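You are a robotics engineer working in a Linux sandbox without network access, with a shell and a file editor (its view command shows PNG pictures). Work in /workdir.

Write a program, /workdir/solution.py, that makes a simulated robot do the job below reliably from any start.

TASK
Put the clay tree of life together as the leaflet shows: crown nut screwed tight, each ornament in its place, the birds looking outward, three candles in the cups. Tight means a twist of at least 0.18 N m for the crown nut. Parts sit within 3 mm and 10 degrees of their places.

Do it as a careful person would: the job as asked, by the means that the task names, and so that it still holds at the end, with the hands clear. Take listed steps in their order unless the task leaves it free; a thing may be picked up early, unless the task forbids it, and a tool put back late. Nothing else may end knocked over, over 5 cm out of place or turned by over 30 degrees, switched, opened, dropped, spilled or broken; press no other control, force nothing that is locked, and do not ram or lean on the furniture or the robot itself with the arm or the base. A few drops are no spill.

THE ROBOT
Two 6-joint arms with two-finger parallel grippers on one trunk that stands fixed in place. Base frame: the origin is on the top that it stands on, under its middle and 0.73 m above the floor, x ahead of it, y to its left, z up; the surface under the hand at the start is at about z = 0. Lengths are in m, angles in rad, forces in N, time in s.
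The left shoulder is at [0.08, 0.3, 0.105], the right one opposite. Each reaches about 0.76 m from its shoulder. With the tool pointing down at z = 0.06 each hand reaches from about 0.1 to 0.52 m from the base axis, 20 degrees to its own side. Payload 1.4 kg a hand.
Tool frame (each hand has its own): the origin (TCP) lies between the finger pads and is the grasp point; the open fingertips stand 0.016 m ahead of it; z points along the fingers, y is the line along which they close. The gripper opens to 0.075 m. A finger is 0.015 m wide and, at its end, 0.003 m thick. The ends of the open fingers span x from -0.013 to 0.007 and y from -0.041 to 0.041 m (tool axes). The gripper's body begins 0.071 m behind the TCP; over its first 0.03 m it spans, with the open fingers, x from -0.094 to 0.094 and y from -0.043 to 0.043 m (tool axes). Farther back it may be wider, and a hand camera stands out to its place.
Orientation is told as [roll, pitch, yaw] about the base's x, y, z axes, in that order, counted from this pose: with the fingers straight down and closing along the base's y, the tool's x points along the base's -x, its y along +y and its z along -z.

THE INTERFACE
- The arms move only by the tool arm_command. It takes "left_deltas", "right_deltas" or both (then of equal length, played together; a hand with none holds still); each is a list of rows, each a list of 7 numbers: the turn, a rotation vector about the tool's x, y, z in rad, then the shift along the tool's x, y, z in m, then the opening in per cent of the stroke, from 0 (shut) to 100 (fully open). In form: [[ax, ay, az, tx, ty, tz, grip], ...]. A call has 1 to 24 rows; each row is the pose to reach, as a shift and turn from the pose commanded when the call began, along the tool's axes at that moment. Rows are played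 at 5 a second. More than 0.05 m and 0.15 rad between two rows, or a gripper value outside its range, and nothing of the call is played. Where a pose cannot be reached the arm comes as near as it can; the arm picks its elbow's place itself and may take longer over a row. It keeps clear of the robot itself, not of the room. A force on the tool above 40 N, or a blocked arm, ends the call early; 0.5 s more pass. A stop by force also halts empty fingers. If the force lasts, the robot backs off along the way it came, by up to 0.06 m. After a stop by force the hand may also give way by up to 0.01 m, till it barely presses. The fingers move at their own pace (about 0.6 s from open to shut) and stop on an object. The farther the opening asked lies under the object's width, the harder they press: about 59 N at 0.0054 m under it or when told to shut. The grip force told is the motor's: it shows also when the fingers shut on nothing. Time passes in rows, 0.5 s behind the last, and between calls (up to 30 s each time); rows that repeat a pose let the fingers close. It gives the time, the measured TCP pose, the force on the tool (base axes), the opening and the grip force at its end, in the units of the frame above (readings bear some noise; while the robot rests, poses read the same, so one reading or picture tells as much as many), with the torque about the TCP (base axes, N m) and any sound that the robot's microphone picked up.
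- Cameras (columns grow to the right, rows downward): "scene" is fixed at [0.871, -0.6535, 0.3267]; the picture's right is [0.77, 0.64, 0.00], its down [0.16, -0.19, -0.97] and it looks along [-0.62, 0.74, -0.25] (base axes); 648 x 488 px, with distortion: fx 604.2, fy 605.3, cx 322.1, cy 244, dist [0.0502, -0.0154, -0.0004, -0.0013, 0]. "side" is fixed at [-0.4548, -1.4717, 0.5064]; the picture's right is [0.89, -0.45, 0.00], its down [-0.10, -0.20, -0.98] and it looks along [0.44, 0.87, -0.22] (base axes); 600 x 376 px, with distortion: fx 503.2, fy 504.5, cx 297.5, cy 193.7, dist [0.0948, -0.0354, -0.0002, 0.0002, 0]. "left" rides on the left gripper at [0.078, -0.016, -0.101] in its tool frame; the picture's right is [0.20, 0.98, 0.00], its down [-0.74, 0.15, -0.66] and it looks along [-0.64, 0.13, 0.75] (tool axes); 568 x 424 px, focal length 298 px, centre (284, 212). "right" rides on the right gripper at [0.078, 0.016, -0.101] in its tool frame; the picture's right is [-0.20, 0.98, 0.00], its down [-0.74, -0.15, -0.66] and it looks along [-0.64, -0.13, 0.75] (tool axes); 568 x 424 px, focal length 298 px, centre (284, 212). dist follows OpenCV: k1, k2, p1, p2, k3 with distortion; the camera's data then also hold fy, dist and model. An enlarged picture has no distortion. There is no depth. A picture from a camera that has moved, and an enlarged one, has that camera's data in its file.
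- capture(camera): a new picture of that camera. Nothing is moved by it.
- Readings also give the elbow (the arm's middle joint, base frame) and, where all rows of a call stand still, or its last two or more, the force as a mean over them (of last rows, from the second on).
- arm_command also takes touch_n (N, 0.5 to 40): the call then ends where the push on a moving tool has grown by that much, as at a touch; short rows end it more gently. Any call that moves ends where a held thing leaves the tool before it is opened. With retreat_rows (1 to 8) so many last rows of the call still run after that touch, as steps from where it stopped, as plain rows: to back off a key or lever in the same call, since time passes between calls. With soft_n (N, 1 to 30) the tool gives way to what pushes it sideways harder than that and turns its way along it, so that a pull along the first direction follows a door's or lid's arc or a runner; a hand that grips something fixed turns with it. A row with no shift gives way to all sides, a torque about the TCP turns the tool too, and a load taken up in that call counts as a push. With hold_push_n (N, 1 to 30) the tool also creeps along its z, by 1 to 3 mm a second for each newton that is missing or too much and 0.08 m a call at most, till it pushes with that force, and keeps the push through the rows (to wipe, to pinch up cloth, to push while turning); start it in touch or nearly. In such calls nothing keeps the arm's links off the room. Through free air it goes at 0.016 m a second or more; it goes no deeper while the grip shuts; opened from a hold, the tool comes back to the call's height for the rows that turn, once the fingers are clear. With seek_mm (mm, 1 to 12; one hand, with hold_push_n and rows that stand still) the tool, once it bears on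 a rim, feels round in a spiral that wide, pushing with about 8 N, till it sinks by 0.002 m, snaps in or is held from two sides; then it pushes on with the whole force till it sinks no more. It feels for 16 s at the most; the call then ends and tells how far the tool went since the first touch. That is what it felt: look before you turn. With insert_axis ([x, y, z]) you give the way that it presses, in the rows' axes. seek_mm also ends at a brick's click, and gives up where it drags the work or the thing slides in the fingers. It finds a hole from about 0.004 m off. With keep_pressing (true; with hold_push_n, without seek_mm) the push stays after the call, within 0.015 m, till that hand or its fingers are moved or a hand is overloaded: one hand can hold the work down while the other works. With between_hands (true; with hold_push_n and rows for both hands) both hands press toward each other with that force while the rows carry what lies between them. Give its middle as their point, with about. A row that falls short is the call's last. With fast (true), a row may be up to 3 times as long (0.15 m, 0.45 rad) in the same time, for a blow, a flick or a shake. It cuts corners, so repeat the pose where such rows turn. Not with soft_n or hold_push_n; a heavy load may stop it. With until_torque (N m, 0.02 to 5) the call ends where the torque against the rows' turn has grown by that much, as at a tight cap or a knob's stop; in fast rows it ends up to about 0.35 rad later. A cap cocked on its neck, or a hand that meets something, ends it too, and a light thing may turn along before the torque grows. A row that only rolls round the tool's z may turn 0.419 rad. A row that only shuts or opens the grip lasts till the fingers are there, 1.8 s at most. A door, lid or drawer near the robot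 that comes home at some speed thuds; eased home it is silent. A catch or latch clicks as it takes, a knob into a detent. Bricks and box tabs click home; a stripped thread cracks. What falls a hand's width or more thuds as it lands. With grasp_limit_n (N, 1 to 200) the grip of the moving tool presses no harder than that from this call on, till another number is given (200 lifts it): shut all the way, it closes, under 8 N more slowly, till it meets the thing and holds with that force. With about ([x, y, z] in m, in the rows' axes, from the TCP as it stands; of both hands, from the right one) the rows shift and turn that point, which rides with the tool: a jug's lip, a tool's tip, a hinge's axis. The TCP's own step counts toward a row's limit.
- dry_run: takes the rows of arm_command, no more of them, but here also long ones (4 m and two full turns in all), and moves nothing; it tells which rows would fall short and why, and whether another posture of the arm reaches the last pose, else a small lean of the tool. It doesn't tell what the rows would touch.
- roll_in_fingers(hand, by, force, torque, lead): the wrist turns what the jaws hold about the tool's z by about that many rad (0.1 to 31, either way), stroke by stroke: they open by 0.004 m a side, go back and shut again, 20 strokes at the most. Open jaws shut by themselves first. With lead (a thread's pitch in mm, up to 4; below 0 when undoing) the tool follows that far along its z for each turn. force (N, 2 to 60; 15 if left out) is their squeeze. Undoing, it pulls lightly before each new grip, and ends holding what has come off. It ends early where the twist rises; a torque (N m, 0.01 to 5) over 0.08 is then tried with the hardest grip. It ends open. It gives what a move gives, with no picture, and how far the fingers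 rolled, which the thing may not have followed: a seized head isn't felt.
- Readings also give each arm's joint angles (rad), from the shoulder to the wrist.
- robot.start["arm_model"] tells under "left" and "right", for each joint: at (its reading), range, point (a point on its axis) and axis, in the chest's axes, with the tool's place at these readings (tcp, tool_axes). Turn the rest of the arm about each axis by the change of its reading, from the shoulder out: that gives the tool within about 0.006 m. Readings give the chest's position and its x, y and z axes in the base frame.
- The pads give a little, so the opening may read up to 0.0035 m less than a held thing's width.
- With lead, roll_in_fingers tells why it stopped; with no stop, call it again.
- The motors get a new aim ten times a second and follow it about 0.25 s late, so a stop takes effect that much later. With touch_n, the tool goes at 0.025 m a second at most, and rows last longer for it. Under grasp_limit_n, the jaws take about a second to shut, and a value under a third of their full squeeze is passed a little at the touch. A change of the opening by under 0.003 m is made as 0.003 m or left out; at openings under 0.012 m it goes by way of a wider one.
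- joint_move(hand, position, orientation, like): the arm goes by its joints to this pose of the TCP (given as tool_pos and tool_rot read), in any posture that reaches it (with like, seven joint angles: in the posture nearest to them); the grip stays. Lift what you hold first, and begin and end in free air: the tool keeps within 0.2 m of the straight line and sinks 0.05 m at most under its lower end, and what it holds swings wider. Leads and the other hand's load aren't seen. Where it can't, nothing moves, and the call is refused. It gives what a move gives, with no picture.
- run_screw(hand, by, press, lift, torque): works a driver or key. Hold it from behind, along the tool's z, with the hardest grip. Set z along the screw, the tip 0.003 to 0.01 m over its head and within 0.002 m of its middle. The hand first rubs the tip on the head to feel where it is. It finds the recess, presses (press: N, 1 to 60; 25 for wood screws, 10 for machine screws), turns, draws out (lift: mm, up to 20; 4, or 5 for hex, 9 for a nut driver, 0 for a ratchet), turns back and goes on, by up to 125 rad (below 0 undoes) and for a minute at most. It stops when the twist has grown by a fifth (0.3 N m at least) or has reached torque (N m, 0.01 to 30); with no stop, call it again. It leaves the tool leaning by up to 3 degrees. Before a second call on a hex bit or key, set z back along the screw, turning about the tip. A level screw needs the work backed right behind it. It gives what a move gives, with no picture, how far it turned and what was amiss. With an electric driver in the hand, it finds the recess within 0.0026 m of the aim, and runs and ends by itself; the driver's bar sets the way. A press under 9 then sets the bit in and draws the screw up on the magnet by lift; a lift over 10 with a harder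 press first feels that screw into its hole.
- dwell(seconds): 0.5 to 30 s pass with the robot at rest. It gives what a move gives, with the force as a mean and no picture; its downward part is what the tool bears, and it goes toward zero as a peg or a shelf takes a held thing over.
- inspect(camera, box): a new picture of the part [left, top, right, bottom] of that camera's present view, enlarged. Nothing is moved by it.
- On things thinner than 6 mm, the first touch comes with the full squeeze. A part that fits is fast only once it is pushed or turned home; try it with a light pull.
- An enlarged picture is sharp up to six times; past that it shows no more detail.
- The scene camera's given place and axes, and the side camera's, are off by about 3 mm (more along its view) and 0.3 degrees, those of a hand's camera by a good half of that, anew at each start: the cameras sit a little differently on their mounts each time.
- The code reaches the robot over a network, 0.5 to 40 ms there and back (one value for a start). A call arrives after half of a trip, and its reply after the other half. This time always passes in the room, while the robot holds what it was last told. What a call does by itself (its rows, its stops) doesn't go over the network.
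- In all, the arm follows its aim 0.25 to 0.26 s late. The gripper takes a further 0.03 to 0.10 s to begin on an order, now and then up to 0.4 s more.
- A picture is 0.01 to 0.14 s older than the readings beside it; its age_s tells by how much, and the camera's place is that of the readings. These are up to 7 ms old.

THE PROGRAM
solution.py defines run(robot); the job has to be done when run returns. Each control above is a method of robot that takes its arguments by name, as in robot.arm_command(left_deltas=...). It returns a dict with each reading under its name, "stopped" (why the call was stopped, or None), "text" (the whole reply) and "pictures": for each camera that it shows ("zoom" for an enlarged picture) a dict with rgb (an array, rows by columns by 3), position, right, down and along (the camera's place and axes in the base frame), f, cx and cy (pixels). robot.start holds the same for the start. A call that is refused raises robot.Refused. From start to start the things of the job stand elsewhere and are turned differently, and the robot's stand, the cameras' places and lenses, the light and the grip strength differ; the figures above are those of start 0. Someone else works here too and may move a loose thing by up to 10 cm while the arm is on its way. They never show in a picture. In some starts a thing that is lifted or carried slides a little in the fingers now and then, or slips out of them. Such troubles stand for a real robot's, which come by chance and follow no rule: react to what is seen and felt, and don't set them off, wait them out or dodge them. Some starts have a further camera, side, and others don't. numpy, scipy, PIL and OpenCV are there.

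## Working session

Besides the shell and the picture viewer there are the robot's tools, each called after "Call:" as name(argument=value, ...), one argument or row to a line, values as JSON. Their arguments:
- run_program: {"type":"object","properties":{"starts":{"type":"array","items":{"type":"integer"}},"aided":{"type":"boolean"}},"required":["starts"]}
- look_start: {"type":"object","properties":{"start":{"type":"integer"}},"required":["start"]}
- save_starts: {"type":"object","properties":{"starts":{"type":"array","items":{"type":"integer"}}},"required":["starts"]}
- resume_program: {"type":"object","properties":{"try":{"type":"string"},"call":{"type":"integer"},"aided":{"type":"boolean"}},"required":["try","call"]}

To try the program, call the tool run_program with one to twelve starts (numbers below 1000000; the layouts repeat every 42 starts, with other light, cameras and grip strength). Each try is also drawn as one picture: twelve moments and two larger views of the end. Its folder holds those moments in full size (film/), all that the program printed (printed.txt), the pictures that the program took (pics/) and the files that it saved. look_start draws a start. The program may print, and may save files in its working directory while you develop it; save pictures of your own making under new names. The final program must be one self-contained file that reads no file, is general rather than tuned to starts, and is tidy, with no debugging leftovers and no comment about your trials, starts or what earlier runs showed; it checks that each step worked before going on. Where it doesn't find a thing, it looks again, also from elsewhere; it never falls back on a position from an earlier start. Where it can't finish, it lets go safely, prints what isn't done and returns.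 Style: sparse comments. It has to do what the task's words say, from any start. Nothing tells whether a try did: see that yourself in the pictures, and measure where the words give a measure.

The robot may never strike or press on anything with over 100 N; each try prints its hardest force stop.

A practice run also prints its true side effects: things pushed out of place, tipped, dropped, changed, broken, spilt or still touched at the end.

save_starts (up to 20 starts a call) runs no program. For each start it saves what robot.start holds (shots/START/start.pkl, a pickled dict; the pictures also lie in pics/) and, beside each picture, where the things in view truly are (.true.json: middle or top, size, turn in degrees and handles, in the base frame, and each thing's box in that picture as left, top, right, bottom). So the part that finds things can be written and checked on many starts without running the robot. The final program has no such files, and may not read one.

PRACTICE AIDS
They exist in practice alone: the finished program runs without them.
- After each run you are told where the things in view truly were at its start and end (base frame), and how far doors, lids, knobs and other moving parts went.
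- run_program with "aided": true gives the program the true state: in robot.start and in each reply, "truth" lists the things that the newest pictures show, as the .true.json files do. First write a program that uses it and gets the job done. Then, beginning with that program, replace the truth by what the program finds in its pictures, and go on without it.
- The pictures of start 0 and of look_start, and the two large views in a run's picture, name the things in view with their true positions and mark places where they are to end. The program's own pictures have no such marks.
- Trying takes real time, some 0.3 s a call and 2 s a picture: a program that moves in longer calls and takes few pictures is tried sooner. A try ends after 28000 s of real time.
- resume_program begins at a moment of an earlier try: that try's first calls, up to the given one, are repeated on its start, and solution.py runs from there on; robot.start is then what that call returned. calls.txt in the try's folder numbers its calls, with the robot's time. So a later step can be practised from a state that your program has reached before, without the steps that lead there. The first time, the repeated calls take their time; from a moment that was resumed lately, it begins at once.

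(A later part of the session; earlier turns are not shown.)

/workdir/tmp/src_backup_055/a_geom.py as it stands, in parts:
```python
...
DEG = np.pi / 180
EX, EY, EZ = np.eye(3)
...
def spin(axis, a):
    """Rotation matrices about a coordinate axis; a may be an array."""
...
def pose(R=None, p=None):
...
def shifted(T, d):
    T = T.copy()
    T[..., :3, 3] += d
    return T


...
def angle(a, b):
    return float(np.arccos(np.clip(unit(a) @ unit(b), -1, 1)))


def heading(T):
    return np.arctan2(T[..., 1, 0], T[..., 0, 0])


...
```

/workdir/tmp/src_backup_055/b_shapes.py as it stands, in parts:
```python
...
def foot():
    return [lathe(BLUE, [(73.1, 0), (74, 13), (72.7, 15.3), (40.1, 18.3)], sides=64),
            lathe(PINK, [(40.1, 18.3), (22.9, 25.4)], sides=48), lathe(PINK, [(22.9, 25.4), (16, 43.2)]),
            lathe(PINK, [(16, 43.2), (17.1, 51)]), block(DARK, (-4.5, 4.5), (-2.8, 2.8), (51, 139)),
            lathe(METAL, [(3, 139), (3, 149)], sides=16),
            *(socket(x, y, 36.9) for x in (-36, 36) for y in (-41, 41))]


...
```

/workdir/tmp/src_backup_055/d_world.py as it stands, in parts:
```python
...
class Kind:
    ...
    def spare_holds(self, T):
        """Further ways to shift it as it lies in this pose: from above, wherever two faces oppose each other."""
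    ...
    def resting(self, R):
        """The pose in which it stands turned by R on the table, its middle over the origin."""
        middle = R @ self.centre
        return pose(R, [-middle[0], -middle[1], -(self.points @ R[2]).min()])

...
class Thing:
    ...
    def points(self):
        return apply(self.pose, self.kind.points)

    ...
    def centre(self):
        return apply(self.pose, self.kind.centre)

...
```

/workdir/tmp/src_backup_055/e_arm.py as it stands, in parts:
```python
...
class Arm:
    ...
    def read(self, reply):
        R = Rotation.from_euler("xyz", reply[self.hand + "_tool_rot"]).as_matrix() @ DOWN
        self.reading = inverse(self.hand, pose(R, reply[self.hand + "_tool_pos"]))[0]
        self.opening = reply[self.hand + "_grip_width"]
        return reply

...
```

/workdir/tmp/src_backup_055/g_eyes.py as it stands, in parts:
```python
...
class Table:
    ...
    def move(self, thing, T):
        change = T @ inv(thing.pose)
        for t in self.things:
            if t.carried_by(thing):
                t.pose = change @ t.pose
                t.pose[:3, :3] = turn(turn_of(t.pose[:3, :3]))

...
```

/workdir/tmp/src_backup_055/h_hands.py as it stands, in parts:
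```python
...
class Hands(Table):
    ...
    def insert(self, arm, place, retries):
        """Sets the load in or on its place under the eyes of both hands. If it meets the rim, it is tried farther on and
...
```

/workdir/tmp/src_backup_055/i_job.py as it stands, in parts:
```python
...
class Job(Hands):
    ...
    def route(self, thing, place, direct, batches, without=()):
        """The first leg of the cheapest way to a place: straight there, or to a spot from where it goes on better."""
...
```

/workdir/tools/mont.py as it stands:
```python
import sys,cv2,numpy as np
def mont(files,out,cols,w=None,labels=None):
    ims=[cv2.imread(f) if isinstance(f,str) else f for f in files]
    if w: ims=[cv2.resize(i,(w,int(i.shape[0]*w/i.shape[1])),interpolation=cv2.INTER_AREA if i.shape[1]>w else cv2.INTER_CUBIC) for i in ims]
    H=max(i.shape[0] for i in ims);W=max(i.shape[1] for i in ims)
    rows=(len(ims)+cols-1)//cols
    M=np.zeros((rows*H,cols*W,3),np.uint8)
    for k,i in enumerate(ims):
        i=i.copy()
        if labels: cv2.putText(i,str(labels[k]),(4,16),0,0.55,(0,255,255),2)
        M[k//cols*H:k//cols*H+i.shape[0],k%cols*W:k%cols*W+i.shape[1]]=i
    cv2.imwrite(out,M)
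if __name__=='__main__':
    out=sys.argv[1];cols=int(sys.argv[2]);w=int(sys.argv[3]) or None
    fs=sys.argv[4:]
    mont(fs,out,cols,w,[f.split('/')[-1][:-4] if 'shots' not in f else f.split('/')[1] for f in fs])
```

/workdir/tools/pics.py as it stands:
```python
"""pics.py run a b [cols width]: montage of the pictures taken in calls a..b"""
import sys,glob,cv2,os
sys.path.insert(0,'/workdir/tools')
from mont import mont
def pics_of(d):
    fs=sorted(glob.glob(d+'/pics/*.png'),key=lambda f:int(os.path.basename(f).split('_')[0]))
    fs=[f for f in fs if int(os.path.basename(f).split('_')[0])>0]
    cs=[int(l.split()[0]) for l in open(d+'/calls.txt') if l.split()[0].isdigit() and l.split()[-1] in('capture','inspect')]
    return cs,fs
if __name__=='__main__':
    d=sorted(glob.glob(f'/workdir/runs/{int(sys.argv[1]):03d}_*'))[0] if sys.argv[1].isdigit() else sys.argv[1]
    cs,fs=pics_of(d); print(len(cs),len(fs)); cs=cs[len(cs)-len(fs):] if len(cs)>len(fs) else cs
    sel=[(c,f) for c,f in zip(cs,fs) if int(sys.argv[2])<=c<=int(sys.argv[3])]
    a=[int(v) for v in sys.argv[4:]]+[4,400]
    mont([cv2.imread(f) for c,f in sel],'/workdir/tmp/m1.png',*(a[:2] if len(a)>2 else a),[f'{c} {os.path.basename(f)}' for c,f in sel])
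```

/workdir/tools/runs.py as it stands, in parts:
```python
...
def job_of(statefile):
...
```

```bash
cd /workdir && cat src/d_world.py src/f_plan.py
```

```text
# ---------------------------------------------------------------- kinds of things

class Field:
    """Distances from a shape, kept on a grid."""

    def __init__(self, shape, cell):
        points = np.vstack([p.points for p in shape])
        self.cell, self.low = cell, points.min(0) - 12 * cell
        solid = np.zeros(np.ceil(np.ptp(points, axis=0) / cell).astype(int) + 25, bool)
        for piece in shape:
            a = ((piece.points.min(0) - self.low) / cell).astype(int)
            b = ((piece.points.max(0) - self.low) / cell).astype(int) + 2
            X = np.moveaxis(np.mgrid[a[0]:b[0], a[1]:b[1], a[2]:b[2]], 0, -1) * cell + self.low
            depth = (X @ piece.planes[:, :3].T + piece.planes[:, 3]).max(-1)
            solid[a[0]:b[0], a[1]:b[1], a[2]:b[2]] |= depth < 0.35 * cell
        self.far = (distance_transform_edt(~solid) * cell).astype(np.float32)
        self.skin = np.argwhere(solid & (distance_transform_edt(solid) < 1.5)) * cell + self.low

    def __call__(self, X):
        at = (X - self.low) / self.cell
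        inside = np.clip(at, 0, np.array(self.far.shape) - 1)
        i = (inside + 0.5).astype(int)
        return self.far[i[..., 0], i[..., 1], i[..., 2]] + 0.8 * self.cell * np.abs(at - inside).max(-1)


def finger_balls():
    balls = []
    for z, x0, x1, thick in ((14.7, -5.5, 6, 2.6), (11.5, -9, 6.3, 3), (8, -12, 6.5, 3.4), (4, -15, 6.8, 3.8), (-1, -19, 7, 4.4),
                             (-7, -23, 7.5, 5.2), (-14, -29, 8, 6.4), (-22, -35, 8.6, 9), (-31, -44, 9.5, 12), (-42, -70, 11, 18),
                             (-55, -94, 14, 26)):
        for x in np.linspace(x0 + thick / 2, x1 - thick / 2, int((x1 - x0 - thick) / (thick + 2)) + 2):
            balls.append((x, thick / 2, z, thick / 2))
    return np.array(balls) * MM


FINGER_BALLS = finger_balls()
TOPPLE = 0.006
HAND = {1: finger(1), -1: finger(-1), 0: palm()}


def hand_balls(hand, opening):
    """Balls (x, y, z, radius) in the tool's frame that fill the fingers, the gripper and its camera."""
    s = SIDE[hand]
    body = [(x, y, -88, 19) for x in (-78, -55, -30, -4) for y in (-27, 0, 27)] + [(-44, 0, z, 34) for z in (-120, -150)]
    camera = [(x, -s * x / 5, -112, 9) for x in (5, 20, 35, 50)] + [(84, -s * 17, -109, 23)]
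    one = FINGER_BALLS + [0, opening / 2, 0, 0]
    return np.vstack([np.array(camera + body) * MM, one, one * [1, -1, 1, 1]])


# A way to hold a part: the tool's pose in the part's frame, the width there, and how awkward it is.
Hold = namedtuple("Hold", "grasp width awkward")


def between_pads(X):
    """Middle and width of the points (tool's frame) that the pads would close on, and how easily they would slide out."""
    beyond = np.max([X[:, 2] - 0.016, X[:, 0] - 0.006, 0.6 * X[:, 2] - 0.8 * X[:, 0] - 0.014], 0)
    inner, outer = X[beyond < -0.002], X[beyond < 0.001]
    if len(inner) < 20 or np.ptp(outer[:, 1]) > np.ptp(inner[:, 1]) + 0.0015:
        return 0.0, 0.0, np.inf
    low, high = outer[:, 1].min(), outer[:, 1].max()
    one, other = outer[outer[:, 1] < low + 0.0012, ::2], outer[outer[:, 1] > high - 0.0012, ::2]
    skew = norm(one.mean(0) - other.mean(0)) / (high - low + MM)
    return (low + high) / 2, high - low, 40 * skew ** 2 + 20 / min(len(one), len(other))


def grips(centre, width, tilts, depths, frames=(np.eye(3),), ease=0.0):
    """Ways to hold a place (mm) on a part. A tilt above 0 lowers the camera; depth is how far the place lies from
    the TCP toward the fingertips."""
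    found = []
    for frame, tilt, depth in itertools.product(frames, tilts, depths):
        R = frame @ DOWN @ spin(1, -tilt * DEG)
        place = (np.array(centre) - R @ [-2 + depth / 6, 0, depth]) * MM
        found.append(Hold(pose(R, place), width * MM, ease + abs(tilt - 15) / 90 + (depth - min(depths)) / 20))
    return found


class Kind:
    """A sort of thing. Copies are its turns about z that look alike; rests and leans are the tilts (degrees) at which
    it may lie, leans only by chance and at any of the rolls about its z; a pinned one cannot stand on the table.
    Lays are the poses in which it may be set down, each with the pose that it then sinks to and how unwelcome it is;
    halfway lays serve to right it by stages when it is upside down."""

    def __init__(self, name, shape, colour=None, cell=1.0, copies=1, holds=(), rests=(0,), leans=(), rolls=(0,), pinned=False, squeeze=25):
        self.name, self.shape, self.colour = name, shape, colour
        self.pinned, self.squeeze = pinned, squeeze
        self.points = np.vstack([p.points for p in shape])
        self.centre = (self.points.min(0) + self.points.max(0)) / 2
        self.radius = float(np.linalg.norm(self.points - self.centre, axis=1).max())
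        self.field = Field(shape, cell * MM)
        skin = self.field.skin
        self.area = 0.27 * len(skin) * (cell * MM) ** 2
        self.balls = skin[np.unique((skin / (3.5 * cell * MM + 0.002)).round(), axis=0, return_index=True)[1]]
        self.round = copies > 2
        self.copies = pose(spin(2, np.arange(copies) * 2 * np.pi / copies))
        self.rests = [self.resting(spin(0, tilt * DEG)) for tilt in rests]
        self.snap = 0.22 if leans else 0.4
        self.lays = [(rest, rest, 0.5 if tilt else 6.0 * self.pinned) for tilt, rest in zip(rests, self.rests) if tilt != 180] * 2
        self.lays += [(shifted(self.resting(spin(0, (tilt + off) * DEG)), TOPPLE * EZ), rest, 2.5)
                      for tilt, rest in zip(rests, self.rests) for off in (-11, 11) if tilt % 180]
        self.halfway = [(shifted(lean, TOPPLE * EZ), lean, 2 + tilt / 60) for tilt in leans
                        for lean in [self.resting(spin(0, tilt * DEG))] if max(rest % 180 for rest in rests) < tilt < 180]
        self.attitudes = [self.resting(spin(2, yaw * DEG) @ spin(0, tilt * DEG) @ spin(2, roll * DEG)) for tilt in (*rests, *leans)
                          for roll in (rolls if tilt in leans and tilt % 180 else [0])
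                          for yaw in range(0, 360 if tilt % 180 else max(360 // copies, 45), 15)]
        self.holds = [h for h in holds if self.closes(h)]

    def closes(self, hold):
        balls = hand_balls("left", hold.width + 4 * MM)
        return (self.field(apply(hold.grasp, balls[:, :3])) - balls[:, 3]).min() > 0

    def spare_holds(self, T):
        """Further ways to shift it as it lies in this pose: from above, wherever two faces oppose each other."""
        skin, found = apply(T, self.field.skin), []
        for yaw, tilt in itertools.product(range(0, 360, 15), range(-45, 46, 15)):
            R = spin(2, yaw * DEG) @ DOWN @ spin(1, -tilt * DEG)
            tip = np.r_[apply(T, self.centre)[:2], skin[:, 2].min() + 0.003 + 0.006 * abs(R[2, 0])]
            sure = []
            for shift in np.arange(-0.024, 0.025, 0.003):
                tool = pose(R, tip + shift * unit(R[:, 0] * [1, 1, 0]) - 0.016 * R[:, 2])
                middle, width, slippery = between_pads(apply(inv(tool), skin))
                awkward = 0.6 + slippery + abs(tilt) / 90 + 20 * abs(shift) + 50 * max(width - 0.03, 0)
                if 0.003 < width < 0.055 and slippery < 3:
                    sure.append(Hold(inv(T) @ tool @ pose(None, middle * EY), 0.002 * np.round(width / 0.002), awkward))
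            found += sorted(filter(self.closes, sure), key=lambda hold: hold.awkward)[:1]
        return found

    def rakes(self, T, way):
        """Ways to stand one finger of the wide open hand behind it, so as to draw it along the table this way."""
        reach, middle, found = (apply(T, self.points) - apply(T, self.centre)) @ way, apply(T, self.centre), []
        middle = np.r_[middle[:2], min(middle[2], 0.012)] + (reach.min() - 0.004 + STROKE / 2) * way
        for side, tilt in itertools.product((-1, 1), range(-50, 51, 10)):
            R = spin(2, np.arctan2(way[1], way[0]) + side * np.pi / 2) @ DOWN @ spin(1, -tilt * DEG)
            tip = middle + R[:, 2] * (0.003 + 0.006 * abs(R[2, 0]) - middle[2]) / R[2, 2]
            found.append(Hold(inv(T) @ pose(R, tip - 0.016 * R[:, 2]), STROKE - SLACK, abs(tilt) / 90))
        return found if np.ptp(reach) < STROKE - 0.012 else []

    def resting(self, R):
        """The pose in which it stands turned by R on the table, its middle over the origin."""
        middle = R @ self.centre
        return pose(R, [-middle[0], -middle[1], -(self.points @ R[2]).min()])

    def apart(self, A, B):
        """The angle between two attitudes, as far as they can be told apart."""
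        if self.round:
            return angle(A[:3, 2], B[:3, 2])
        return norm(gap(self.like(A, B), B)[:3])

    def like(self, T, model):
        """Of the poses that look the same as T, the one that is turned most like the model."""
        M = T[:3, :3].T @ model[:3, :3]
        a, step = np.arctan2(M[1, 0] - M[0, 1], M[0, 0] + M[1, 1]), 2 * np.pi / len(self.copies)
        return T @ pose(spin(2, a if self.round else step * np.round(a / step)))

    def settled(self, T):
        """A measured pose made level and set on the table, where it nearly is so."""
        up, middle = T[2, :3], apply(T, self.centre)
        for rest in self.rests:
            true = rest[2, :3]
            if self.round:
                true = spin(2, np.arctan2(up[1], up[0]) - np.arctan2(true[1], true[0])) @ true
            if angle(true, up) < self.snap:
                T = nudged(T, np.r_[turn_of(swing(T[:3, :3] @ true, EZ)), 0, 0, 0], middle)
        low = apply(T, self.points)[:, 2].min()
        return shifted(T, -low * EZ) if low < 0.004 else T


def make_kinds():
    steep, any_way = range(-60, 61, 10), [*range(-60, 61, 10), -135, -120, -105, -90, -75, 75, 90, 105, 120, 135]
    both = [spin(2, 0.0), spin(2, np.pi)]

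    def across(slope):
        return [spin(1, -slope * DEG) @ spin(2, a) for a in (np.pi / 2, -np.pi / 2)]

    flat = [s * t for s in (-1, 1) for t in (50, 60, 70, 80, 90, 100)]
    perch = (grips((2, 0, 28.5), 14, range(-120, 121, 15), (3, 9), both)
             + grips((-16, 0, 37), 8.6, flat, (8, 11, 13), across(44), 0.2)
             + grips((2.5, 0, 26), 24.5, flat, (8, 11, 13), across(20), 0.6))
    ornament = dict(copies=24, pinned=True)
    kinds = [
        Kind("foot", foot(), BLUE, 2, 2, holds=grips((0, 0, 112), 5.6, range(-90, 91, 10), (2,))
             + grips((0, 0, 112), 9, range(-90, 91, 10), (2,), [spin(2, np.pi / 2)]), squeeze=200),
        Kind("long bough", long_bough(), BLUE, 1.5, 2, leans=(92, 180), squeeze=200,
             holds=grips((48, 0, 31), 7, steep, (4,)) + grips((-48, 0, 31), 7, steep, (4,), ease=0.4)),
        Kind("short bough", short_bough(), BLUE, 1, 2, leans=(60, 90, 117, 180), squeeze=40, holds=grips((0, 0, 14), 33.2, steep, (5, 9))
             + grips((52, 0, 33), 14.7, range(-60, 61, 20), (6,), spin(2, np.radians(range(0, 360, 45))), 2.0)),
        Kind("bead", bead(), ORANGE, copies=24, holds=grips((0, 0, 21), 34, any_way, (2, 8)), rests=(0, 90)),
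        Kind("crown nut", nut(), YELLOW, copies=24, holds=grips((0, 0, 25), 30, any_way, (2, 8)), rests=(0, 90, 180)),
        Kind("candle", candle(), PURPLE, copies=24, rests=(0, 90),
             holds=grips((0, 0, 46), 18, any_way, (3, 8, 11)) + grips((0, 0, 34), 18, steep, (3, 8, 11), ease=0.1)),
        Kind("pomegranate", pomegranate(), RED, holds=grips((0, 0, 26.6), 28, any_way, (3, 8)),
             rests=(0, 68), leans=(95, 121, 146, 180), **ornament),
        Kind("cactus", cactus(), GREEN, holds=grips((0, 0, 33), 24.5, any_way, (3, 8)),
             rests=(0, 91), leans=(65, 128, 180), **ornament)]
    for name, colour in (("pink flower", PINK), ("orange flower", ORANGE)):
        kinds.append(Kind(name, flower(colour), colour, holds=grips((0, 0, 26.7), 29.5, any_way, (3, 8)),
                          rests=(0, 59, 93, 180), leans=(125, 160), **ornament))
    for name, colour in (("teal bird", TEAL), ("yellow bird", YELLOW)):
        kinds.append(Kind(name, bird(colour), colour, holds=perch, rests=(90, -90), pinned=True,
                          leans=(0, 65, 117, 180), rolls=range(0, 360, 30)))
    kinds += [Kind("leaflet", leaflet(), cell=4), Kind("pin rack", rack(60, 115), cell=2), Kind("candle rack", rack(30, 85), cell=2),
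              Kind("arm mount", arm_mount(), cell=3), Kind("pole", pole(), cell=4)]
    return {kind.name: kind for kind in kinds}


class Thing:
    """A thing on the table or on its host; one that was seen only once keeps that patch."""

    def __init__(self, kind, T=np.eye(4), glimpse=None):
        self.kind, self.pose, self.glimpse = kind, T, glimpse
        self.host = None

    @property
    def points(self):
        return apply(self.pose, self.kind.points)

    @property
    def centre(self):
        return apply(self.pose, self.kind.centre)

    @property
    def balls(self):
        return apply(self.pose, self.kind.balls)

    def carried_by(self, other):
        return self is other or (self.host is not None and self.host.carried_by(other))

    def clashes(self, things):
        return np.mean(distances(things, self.balls[:, None], 0.0) < 0.001) > 0.1


def distances(things, X, radii):
    """How far each set of balls (X: sets, balls, 3) stays from the things; no more than 0.04 m is told."""
    flat = X.reshape(-1, 3)
    radii = np.broadcast_to(radii, X.shape[:-1]).ravel()
    least = np.full(len(flat), 0.04)
    low, high = (flat - radii[:, None] - 0.04).T.copy(), (flat + radii[:, None] + 0.04).T.copy()
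    for thing in things:
        a, b = thing.points.min(0), thing.points.max(0)
        i = np.flatnonzero((low[2] < b[2]) & (low[1] < b[1]) & (high[1] > a[1]) & (low[0] < b[0]) & (high[0] > a[0]))
        if len(i):
            least[i] = np.minimum(least[i], thing.kind.field(apply(inv(thing.pose), flat[i])) - radii[i])
    return least.reshape(X.shape[:-1]).min(-1)


def passes(X, shift, things):
    """Whether points can be shifted straight without coming closer to the things than is safe."""
    clear = distances(things, X + np.linspace(0, 1, 10)[:, None, None] * shift, 0.0)
    return clear.min() > min(clear[0], 0.005) - 0.0015


LINK_RADII = np.array([40, 40, 48, 44, 36, 34, 34, 34, 42, 40, 38, 36]) * MM


def link_balls(points, axes):
    """Middles of the balls that fill upper arm, forearm and wrist, from the joints' points and axes."""
    def between(a, b, shares):
        return a[..., None, :] + np.array(shares)[:, None] * (b - a)[..., None, :]
    shoulder, elbow, knuckle, wrist = (points[..., j, :] for j in (1, 2, 3, 4))
    crook = elbow + 0.06 * np.cross(unit(knuckle - elbow), axes[..., 2, :])
    return np.concatenate([between(shoulder, elbow, (0.55, 0.77, 1)), between(crook, knuckle, np.linspace(0, 1, 6)),
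                           between(knuckle, wrist, (0.5, 1)), (wrist + 0.044 * axes[..., 4, :])[..., None, :]], -2)


# ---------------------------------------------------------------- planning

BACK = 0.045
SLACK = 0.015
JOINT_EFFORT = np.array([1.5, 1.5, 1.2, 0.7, 0.7, 0.5])


class Limb:
    """An arm in some postures, as an obstacle."""
    colour = None

    def __init__(self, arm, postures, margin):
        X, radii = arm.balls(np.array(postures), arm.opening)
        keep = (radii > 0.008) | (np.arange(len(radii)) % 3 == 0)
        self.middles, self.radii = X[:, keep].reshape(-1, 3), np.tile(radii[keep] + margin, len(X))
        self.points = np.vstack([self.middles - 0.09, self.middles + 0.09])

    def field(self, X):
        return np.concatenate([(cdist(x, self.middles) - self.radii).min(1) for x in np.array_split(X, len(X) // 4000 + 1)])


def beyond(hull, X):
    """How far points lie outside a convex outline on the table."""
    return (X[..., :2] @ hull.equations[:, :2].T + hull.equations[:, 2]).max(-1)


class Unseen:
    """The room that unknown things might fill: under a floor, and beyond the fence round the kit or else far ahead."""
    name, colour, points = "unseen", None, np.array([[-2, -2, 0], [2, 2, 0.3]])

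    def __init__(self):
        self.floor, self.fence = -1.0, None

    def field(self, X):
        z = X[:, 2]
        far = 0.87 * (0.43 - X[:, 0]) + 0.5 * z if self.fence is None else 0.8 * z + 0.6 * (0.06 - beyond(self.fence, X))
        return np.minimum(np.maximum(far, z - 0.29), z - self.floor)


def clearance(arm, Q, opening, things):
    """How far links and hand keep from things, table and upper arm."""
    X, radii = arm.balls(Q, opening)
    body = slice(len(LINK_RADII) - 2, len(LINK_RADII) + 19)
    own = (np.linalg.norm(X[:, body, None] - X[:, None, :3], axis=-1) - radii[body, None] - radii[:3]).min((1, 2))
    return np.min([distances(things, X, radii), 2.5 * (X[..., 2] - radii).min(1) + 0.001, own], 0)


def mount_room(arm, Q):
    """About how far a gripper and its camera stay out of the room that the robot keeps free round the arms' mounts."""
    X = apply(forward(arm.hand, Q - arm.flaws[:6]), [[-0.036, 0, -0.046], [0.068, 0, -0.076]])
    X = np.abs(X - np.where(X[..., 1:2] > 0, BASE["left"], BASE["right"]))
    column = np.linalg.norm(np.maximum(X - 0.097 * EZ, 0), axis=-1) - [0.136, 0.082]
    plate = np.linalg.norm(np.maximum(X[..., 0, :] - [0.025, 0.147, 0.08], 0), axis=-1) - 0.032
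    return np.minimum(column.min(-1), plate)


def stations(arm, holds, poses, away, things):
    """For each hold and each pose of a part, the cost of taking it there and shifting it away, or the reverse."""
    grasps, widths, _ = map(np.array, zip(*holds))
    tools = poses[None] @ grasps[:, None]
    stops = [tools, tools @ pose(None, -BACK * EZ), shifted(tools, away)]
    Q, room = arm.solve(np.array(stops))
    room = room.min(0)
    ok = (room > 0.01) & (np.abs(Q - Q[0]).max((0, -1)) < 1.0)
    clear = np.zeros(ok.shape)
    for width in np.unique(widths):
        pick = np.nonzero(ok & (widths == width)[:, None])
        least = np.full(len(pick[0]), 0.04)
        for stop, share, opening in ((0, 1, SLACK), (1, 0.45, SLACK), (1, 1, SLACK), (2, 0.4, 0), (2, 1, 0)):
            live = least > 0.0005
            if live.any():
                q = (1 - share) * Q[0][pick][live] + share * Q[stop][pick][live]
                least[live] = np.minimum(least[live], clearance(arm, q, width + opening, things))
        clear[pick] = least
    reach = np.linalg.norm(tools[..., :2, 3] - arm.base[:2, 3], axis=-1)
    cost = 0.04 / np.maximum(room, 0.01) + 0.005 / np.maximum(clear, 5e-4) + 0.15 * np.abs(Q[0, ..., 4]) + 0.04 * Q[0, ..., 5] ** 2
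    ok, sight = clear > 0.0005, np.linspace(0.35, 1, 6)[:, None] * arm.lens[:3, 3]
    sight = np.vstack([sight, sight - sight[:, 2:] * BACK / sight[-1, 2] * EZ])
    cost[ok] += np.interp(mount_room(arm, Q[0][ok]), [-0.05, 0, 0.012], [24, 1.8, 0])
    cost[ok] += sum(2 * np.exp(-10 * ((Q[0][ok] - q) ** 2).sum(-1)) for q in arm.mishaps)
    cost[ok] += 150 * np.maximum(0.012 - distances(things, apply(tools[ok], sight), 0.0), 0)
    return np.where(ok, cost + 3 * np.maximum(reach - 0.42, 0), np.inf)


def find_path(arm, goal, opening, things, doubts, rng):
    """Postures that lead to the goal at a safe distance from things, from doubtful room and from the mounts, or None.
    Only near an end that lies closer to one of these may the way do so too."""
    ends = np.array([arm.q, goal])
    tools, slope, slender = arm.forward(ends), 0.5, hand_balls(arm.hand, opening)
    slender = np.vstack([slender[slender[:, 3] < 0.005, :3]] + ([apply(arm.held, arm.load.kind.balls)] if arm.load else []))

    def margins(Q):
        X = apply(arm.forward(Q), slender)
        return np.array([clearance(arm, Q, opening, things), np.minimum(distances(things, X, 0.002), X[..., 2].min(1)),
                         np.minimum(clearance(arm, Q, opening, doubts), distances(doubts, X, 0.002)), 2 * mount_room(arm, Q)])

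    least, room = margins(ends)[:, None], min(arm.solve(tools)[1].min() - 0.01, 0.02)
    least[:2] = np.minimum(least[:2], np.maximum(least[1::-1], 0))

    def free(Q):
        away = cdist(arm.forward(Q)[:, :3, 3], tools[:, :3, 3])
        need = np.where(least < 0, least + slope * away, 0.6 * least + 0.18 * away) - 0.001
        return (arm.solve(arm.forward(Q))[1] > room) & (margins(Q) > np.minimum(need.min(2), 0.022)).all(0)

    def passable(a, b):
        Q = np.linspace(a, b, int(norm((b - a) * JOINT_EFFORT) / 0.045) + 3)[1:-1]
        return free(Q[::4]).all() and free(Q).all()

    if passable(*ends):
        return ends[1:]
    above = arm.solve(np.array([shifted(T, h * EZ) for T in tools for h in (0.04, 0.09, 0.15)]))[0]
    for count, spread, slope in ((60, 0.15, 0.5), (150, 0.3, 0.4), (400, 0.6, 0.18), (150, 0.3, 0.06)):
        along = np.clip(rng.uniform(-0.4, 1.4, (count, 1)), 0, 1)
        nodes = ends[0] + along * (ends[1] - ends[0]) + rng.normal(size=(count, 6)) * rng.uniform(0, spread, (count, 1))
        nodes[:, 1] -= rng.uniform(0, 2 * spread + 0.2, count)
        nodes = np.clip(np.vstack([nodes, above, arm.trail]), JOINT_LOW + 0.12, JOINT_HIGH - 0.12)
        nodes = np.vstack([ends, nodes[free(nodes) & (arm.solve(arm.forward(nodes))[1] > 0.03)]])
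        lengths = cdist(nodes * JOINT_EFFORT, nodes * JOINT_EFFORT) + 0.1
        tried = np.zeros(lengths.shape, bool)
        for _ in range(2 * count):
            far, before = dijkstra(lengths, indices=1, return_predecessors=True)
            if far[0] > 1e3:
                break
            way = [0]
            while way[-1] != 1:
                way.append(before[way[-1]])
            for a, b in zip(way, way[1:]):
                if not tried[a, b] and not passable(nodes[a], nodes[b]):
                    lengths[a, b] = lengths[b, a] = 1e6
                    break
                tried[a, b] = True
            else:
                return nodes[way[1:]]
    return None
```

```bash
cd /workdir && ls runs/046_start1119/state_* | head -14; cat tools/runs.py | cut -c1-220; cat tools/dev.py | cut -c1-200 | head -30; sed -n '/^def long_bough/,/^def short_bough/p' src/b_shapes.py; awk '{print $1,$2,$4}' runs/056_start3009/calls.txt | awk 'NR>1{d=$2-p; if(d>14) print $1,$2,d,$3} {p=$2}' | tr '\n' ';'
```

```text
runs/046_start1119/state_0002_begin_foot.pkl
runs/046_start1119/state_0133_fill_foot.pkl
runs/046_start1119/state_0133_stand_foot_foot.pkl
runs/046_start1119/state_0152_fill_foot.pkl
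runs/046_start1119/state_0152_stand_foot_foot.pkl
runs/046_start1119/state_0171_stand_foot_foot.pkl
runs/046_start1119/state_0191_fill_front_left_pomegranate.pkl
runs/046_start1119/state_0191_stand_foot_foot.pkl
runs/046_start1119/state_0221_fill_front_right_pomegranate.pkl
runs/046_start1119/state_0251_fill_back_left_cactus.pkl
runs/046_start1119/state_0282_fill_back_right_cactus.pkl
runs/046_start1119/state_0302_fill_back_right_cactus.pkl
runs/046_start1119/state_0323_fill_back_right_cactus.pkl
runs/046_start1119/state_0343_fill_back_right_cactus.pkl
# exec after tools/dev.py: replay helpers
import json,pickle,glob,os
from pics import pics_of
class _Stub:
    class Refused(Exception): pass
    def __init__(s,start=0): s.start=pickle.load(open(f'/workdir/shots/{start}/start.pkl','rb')); s.n=0
    def capture(s,camera): return s.start
def rundir(n): return sorted(glob.glob(f'/workdir/runs/{int(n):03d}_*'))[0] if str(n).isdigit() else n
def job_of(statefile):
    st=pickle.load(open(statefile,'rb')); job=Job(_Stub())
    job.things=[Thing(job.kinds[n],T) for n,T,h in st['things']]; job.fixtures=[Thing(job.kinds[n],T) for n,T in st['fixtures']]
    job.yard = ConvexHull(st['yard']) if st.get('yard') is not None else None; job.fence_in(); at=lambda k: None if k is None else job.things[k]
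    for t,s in zip(job.things,st['things']): t.host=at(s[2])
    for p,(k,seat) in zip(job.steps,st['parts']):
        p.part=at(k)
        if p.name in('foot','crown nut'): p.seat=seat
    job.foot=job.things[0]; job.__dict__.update(st['flags']); job.rng.bit_generator.state=st['rng']
    for a,d,k in zip(job.arms,st['arms'],st['loads']):
        a.__dict__.update(d); a.assume(a.flaws); a.load=at(k); a.reading=inverse(a.hand,a.aim)[0]; a.opening=a.grip
    return job
def view_of(job,run,call,hand=None,opening=None):
    cs,fs=pics_of(rundir(run)); cs=cs[len(cs)-len(fs):]; f=fs[cs.index(call)]
    pic=json.load(open(f[:-3]+'json')); pic['rgb']=cv2.imread(f)[:,:,::-1]; v=View(pic)
    if hand is None: hand=min((0,1),key=lambda k:norm(v.pose[:3,3]-BASE[HANDS[k]]))
    a=job.arms[hand]; a.reading=inverse(a.hand,v.pose@inv(a.told_lens))[0]; v.pose=a.camera(a.reading)
    if opening is not None: a.opening=opening
    v.hands=[o for shape,T in a.fingers() for o in outlines(v,shape,T)]
    return v
import sys,glob,pickle,os
sys.path.insert(0,'/workdir/tools')
from mont import mont
import grid
def source(upto='z'): return ''.join(open(f).read() for f in sorted(glob.glob('/workdir/src/?_*.py')) if os.path.basename(f)[0]<=upto)
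for _f in sorted(glob.glob('/workdir/src/?_*.py')): exec(compile(open(_f).read(),_f,'exec'))
np.set_printoptions(precision=2,suppress=True,linewidth=170)
def draw(view,items,others=(),up=1,im=None,col=(255,255,255),gain=1):
    if im is None:
        im=(255*(view.rgb[:,:,::-1]/255)**(1/gain)).astype(np.uint8).copy()
        if up!=1: im=cv2.resize(im,None,fx=up,fy=up,interpolation=cv2.INTER_CUBIC)
    for k,(s,T) in enumerate(items):
        h=[o for j,(s2,P) in enumerate(list(items)+list(others)) if j!=k for o in outlines(view,s2,P)]
        X,n,a,b=contour(view,s,T,h,4/up)
        for p in view.pixels(X)*up: cv2.circle(im,(int(p[0]*16-8),int(p[1]*16-8)),14,col,-1,cv2.LINE_AA,4)
    return im
def aspic(view): return dict(rgb=view.rgb.astype(np.uint8),position=view.pose[:3,3],right=view.pose[:3,0],down=view.pose[:3,1],along=view.pose[:3,2],f=view.f,cx=view.centre[0],cy=view.centre[1])
def rd(r,h):
    T=pose(Rotation.from_euler('xyz',r[h+'_tool_rot']).as_matrix()@DOWN,r[h+'_tool_pos'])
    return T,inverse(h,T)[0]
def sdist(view,piece,T,q):
    uv=view.pixels(apply(inv(view.pose)@T,piece.points)); P=uv[cv2.convexHull(uv.astype(np.float32),returnPoints=False)[:,0]]
    e=np.roll(P,-1,0)-P; k=np.linalg.norm(e,axis=1)>1e-3; n=unit(e[k,::-1]*[1,-1])
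    return (q@n.T-(n*P[k]).sum(1)).max(1)
def owned(view,shape,T,others,reach,step=4):
    X,n,a,b=contour(view,shape,T,others,step); uv=view.pixels(X)
    if len(X)<8: return None
    at,cl=find_borders(view,uv,n,a,b,reach,True)
    own=outlines(view,shape,T); Tc=inv(view.pose)@T
    idx=np.array([k for k,p in enumerate(shape) if Outline(view,p,Tc).shown])
def long_bough():
    crest = [slab(GREEN, leaf(48 + 23.8 * np.sin(a), 31 + 23.8 * np.cos(a), np.pi / 2 - a, 7.9, 4.7), -1.8, 1.8)
             for a in np.radians([-35, 0, 35])]
    extras = [bevelled(BLUE, disc(48, 31, 18.1), 3.2, 2.5), slab(RED, disc(48, 31, 4.3), -4.2, 4.2), socket(90, 0, 33.8),
              lathe(YELLOW, [(7.5, 32.5), (15, 36.8)], 135), lathe(YELLOW, [(15.05, 36.8), (15.05, 53.3), (14.1, 54)], 135), *crest]
    path = [(10, 14.8), (45.5, 7.6), (116, 7.6), (131, 15.3), (135, 22), (135, 32.5)]
    return bough(path, [(42.2, 8.7), (66.1, 8), (115, 8)], extras)


def short_bough():
132 246.9 25.3 arm_command;244 450.8 33.7 arm_command;261 501.1 33.5 arm_command;546 904.4 20.3 arm_command;580 967.8 19.4 arm_command;609 1019.2 21 arm_command;646 1077.9 21.3 arm_command;672 1128.4 23.3 arm_command;704 1188.7 24 arm_command;733 1247.1 23.3 arm_command;756 1298.9 22.2 arm_command;795 1373.2 19.1 arm_command;824 1431.4 20 arm_command;868 1505.5 20 arm_command;906 1565.6 19.9 arm_command;927 1607.4 21.6 arm_command;948 1649.3 20.2 arm_command;974 1700.1 22.1 arm_command;1000 1753.8 21.1 arm_command;1030 1811.8 21.3 arm_command;1059 1867.1 19.8 arm_command;1081 1906.8 19 arm_command;1123 1980.3 21.3 arm_command;1158 2050.2 22 arm_command;1186 2101.7 21.9 arm_command;1212 2155.2 21.5 arm_command;1239 2202.8 17.7 arm_command;1261 2242.9 19.1 arm_command;1304 2306.8 18.8 arm_command;1325 2346.4 19.6 arm_command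;1353 2396.4 20.1 arm_command;1379 2439.7 18.7 arm_command;1412 2494.1 20.7 arm_command;1437 2543.7 22.1 arm_command;1470 2605.0 20.9 arm_command;1499 2656.1 19.8 arm_command;1538 2720.2 20 arm_command;1568 2771.3 18.7 arm_command;1592 2818.2 20 arm_command;1617 2866.4 20.8 arm_command;1639 2913.7 21.3 arm_command;1675 2977.9 21.5 arm_command;1707 3031.6 19.7 arm_command;1730 3075.2 20.4 arm_command;1753 3124.5 20.4 arm_command;1775 3171.9 22.6 arm_command;1805 3237.4 24 arm_command;1847 3310.8 21.5 arm_command;1876 3369.0 20.7 arm_command;
```

```bash
cd /workdir && ls runs/046_start1119/state_* | grep long; cat > tmp/t70.py <<'EOF'
exec(open('tools/dev.py').read()); exec(open('tools/runs.py').read())
import time
def tiltof(G): return round(angle(G[:3, 2], -EZ) / DEG)
def make():
    job=job_of(sorted(glob.glob('runs/046_start1119/state_*fill_long_bough.pkl'))[0])
    job.move(job.foot, pose(spin(2,-105*DEG),[0.353,-0.144,0])); job.steps[0].seat=job.foot.pose
    at={'bead':[(0.219,-0.167)],'short bough':[(0.45,-0.471)],'crown nut':[(0.245,-0.355)],'candle':[(0.25,-0.02),(0.398,-0.331),(0.318,-0.613)],
        'pink flower':[(0.352,0.241)],'orange flower':[(0.162,0.086)],'teal bird':[(0.139,0.151)],'yellow bird':[(0.212,0.242)]}
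    for t in job.things:
        if t.kind.name in at: t.pose=shifted(t.pose,np.r_[np.array(at[t.kind.name].pop(0))-t.centre[:2],0])
    b=[t for t in job.things if t.kind.name=='long bough'][0]
    b.pose=pose(spin(2,-80*DEG),[0.441,0.158,0])@b.kind.resting(spin(0,-92*DEG))
    return job,b
if __name__=='__main__':
    job,b=make()
    for t in job.things+job.fixtures: print(t.kind.name,t.centre*1e3,round(heading(t.pose)/DEG),t.pose[:3,2])
    print(job.yard.points[job.yard.vertices])
    place=job.named['long bough']
    for k in range(4):
        t0=time.time(); leg=job.route(b,place,True,4)
        print(leg.cost,leg.arm.hand,leg.width,tiltof(leg.grasp),tiltof(b.pose@leg.grasp),leg.grasp[:3,3]*1e3,leg.end.name,leg.end.pose[:3,3]*1e3,leg.end.pose[:3,2],time.time()-t0)
    sp=b.kind.spare_holds(b.pose)
    for h in sp: print(h.width,round(h.awkward,2),h.grasp[:3,3]*1e3,h.grasp[:3,2],h.grasp[:3,1])
EOF
python tmp/t70.py
```

```text
runs/046_start1119/state_0377_fill_long_bough.pkl
runs/046_start1119/state_0412_recover_long_bough.pkl
runs/046_start1119/state_0424_straighten_long_bough.pkl
foot [ 353.  -144.    74.5] -105 [0. 0. 1.]
cactus [ 383.29 -189.38   48.7 ] -87 [0. 0. 1.]
cactus [ 401.92 -119.84   48.7 ] -105 [-0.  0.  1.]
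long bough [441.   158.    17.48] -80 [ 0.98  0.17 -0.03]
candle [250. -20.  34.] 16 [0. 0. 1.]
bead [ 219. -167.   18.] 28 [ 0. -0.  1.]
candle [ 398. -331.   34.] 2 [-0.  0.  1.]
pomegranate [ 304.08 -168.16   43.65] -98 [ 0. -0.  1.]
pomegranate [322.71 -98.62  43.65] -99 [-0.  0.  1.]
crown nut [ 245. -355.   17.] 26 [ 0. -0.  1.]
orange flower [162.   86.   17.7] 3 [0. 0. 1.]
pink flower [352.  241.   17.7] 16 [-0. -0.  1.]
short bough [ 450.   -471.     20.75] 81 [-0. -0.  1.]
candle [ 318. -613.   34.] -3 [ 0. -0.  1.]
teal bird [139.  151.    7.2] 140 [0.65 0.76 0.  ]
yellow bird [212.  242.    7.2] -144 [-0.58  0.81 -0.  ]
leaflet [ 660.5  -263.59  130.  ] 0 [0. 0. 1.]
pin rack [322.  64.  10.] 0 [0. 0. 1.]
candle rack [ 327. -466.   10.] 1 [0. 0. 1.]
[[ 0.34 -0.62]
 [ 0.76 -0.47]
 [ 0.76 -0.05]
 [ 0.53  0.31]
 [ 0.53  0.31]
 [ 0.53  0.32]
 [ 0.53  0.32]
 [ 0.52  0.32]
 [ 0.52  0.32]
 [ 0.52  0.32]
 [ 0.23  0.27]
 [ 0.2   0.25]
 [ 0.2   0.25]
 [ 0.15  0.18]
 [ 0.14  0.14]
 [ 0.14  0.14]
 [ 0.15 -0.15]
 [ 0.15 -0.15]
 [ 0.18 -0.27]
 [ 0.18 -0.27]
 [ 0.3  -0.55]
 [ 0.33 -0.62]
 [ 0.33 -0.62]
 [ 0.33 -0.62]
 [ 0.33 -0.62]
 [ 0.33 -0.62]
 [ 0.33 -0.62]
 [ 0.33 -0.62]
 [ 0.34 -0.62]]
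25.213237651674802 left 0.026000000000000002 93 15 [-17.52  -1.55  11.92] free spot [447.76 159.07  18.58] [ 0.95  0.32 -0.03] 1.5117254257202148
25.202097809265812 left 0.026000000000000002 93 15 [-17.52  -1.55  11.92] free spot [422.93  75.11  18.58] [ 0.99  0.1  -0.03] 1.5808701515197754
26.02093762716045 left 0.026000000000000002 93 15 [-17.52  -1.55  11.92] free spot [438.4  -15.61  18.58] [ 0.96  0.26 -0.03] 1.6513996124267578
26.15816066351681 left 0.028 92 0 [10.63 -0.59 13.08] free spot [482.18 166.35  18.58] [-1.   -0.09 -0.03] 1.50146484375
0.028 3.55 [-12.3   -0.6   13.39] [0.   1.   0.03] [-0.17  0.03 -0.98]
0.028 3.59 [13.75 -1.38 11.35] [-0.49  0.86  0.12] [-0.17  0.03 -0.98]
0.028 2.06 [-7.39 -0.57 12.54] [0.   1.   0.03] [ 0.09  0.03 -1.  ]
0.026000000000000002 1.23 [-9.27 -1.58 12.59] [-0.26  0.97  0.01] [ 0.09  0.03 -1.  ]
0.028 1.52 [-8.4  -1.42 12.59] [-0.5   0.87 -0.01] [ 0.09  0.03 -1.  ]
0.028 3.42 [-23.14  -1.52  15.25] [ 0.49  0.87 -0.06] [ 0.17 -0.03  0.98]
0.028 1.45 [ 5.78 -1.58 12.69] [-0.26  0.97  0.01] [-0.09 -0.03  1.  ]
0.028 1.21 [10.63 -0.59 13.08] [0.   1.   0.03] [-0.09 -0.03  1.  ]
0.026000000000000002 1.24 [-17.52  -1.55  11.92] [0.26 0.96 0.06] [-0.09 -0.03  1.  ]
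0.026000000000000002 1.37 [-18.37  -1.4   11.83] [0.5  0.86 0.07] [-0.09 -0.03  1.  ]
0.028 1.94 [-15.68  -0.1   11.9 ] [0.7  0.7  0.09] [-0.09 -0.03  1.  ]
```

```bash
cd /workdir && python - <<'EOF'
import cv2,glob,os,numpy as np,re
fs=sorted(glob.glob('runs/056_start3009/pics/*.png'),key=lambda f:int(os.path.basename(f).split('_')[0]))
import sys; sys.path.insert(0,'tools')
from pics import pics_of
cs,ff=pics_of('runs/056_start3009'); cs=cs[len(cs)-len(ff):]
sel=[(c,f) for c,f in zip(cs,ff) if 500<=c<=680]
print(len(sel))
sel=sel[::max(1,len(sel)//30)][:30]
ims=[]
for c,f in sel:
    im=cv2.resize(cv2.imread(f),(284,212)); cv2.putText(im,str(c),(3,16),0,0.6,(255,255,255),2); ims.append(im)
while len(ims)%6: ims.append(ims[0]*0)
cv2.imwrite('tmp/m.png',np.vstack([np.hstack(ims[k:k+6]) for k in range(0,len(ims),6)]))
EOF
```

```text
78
```

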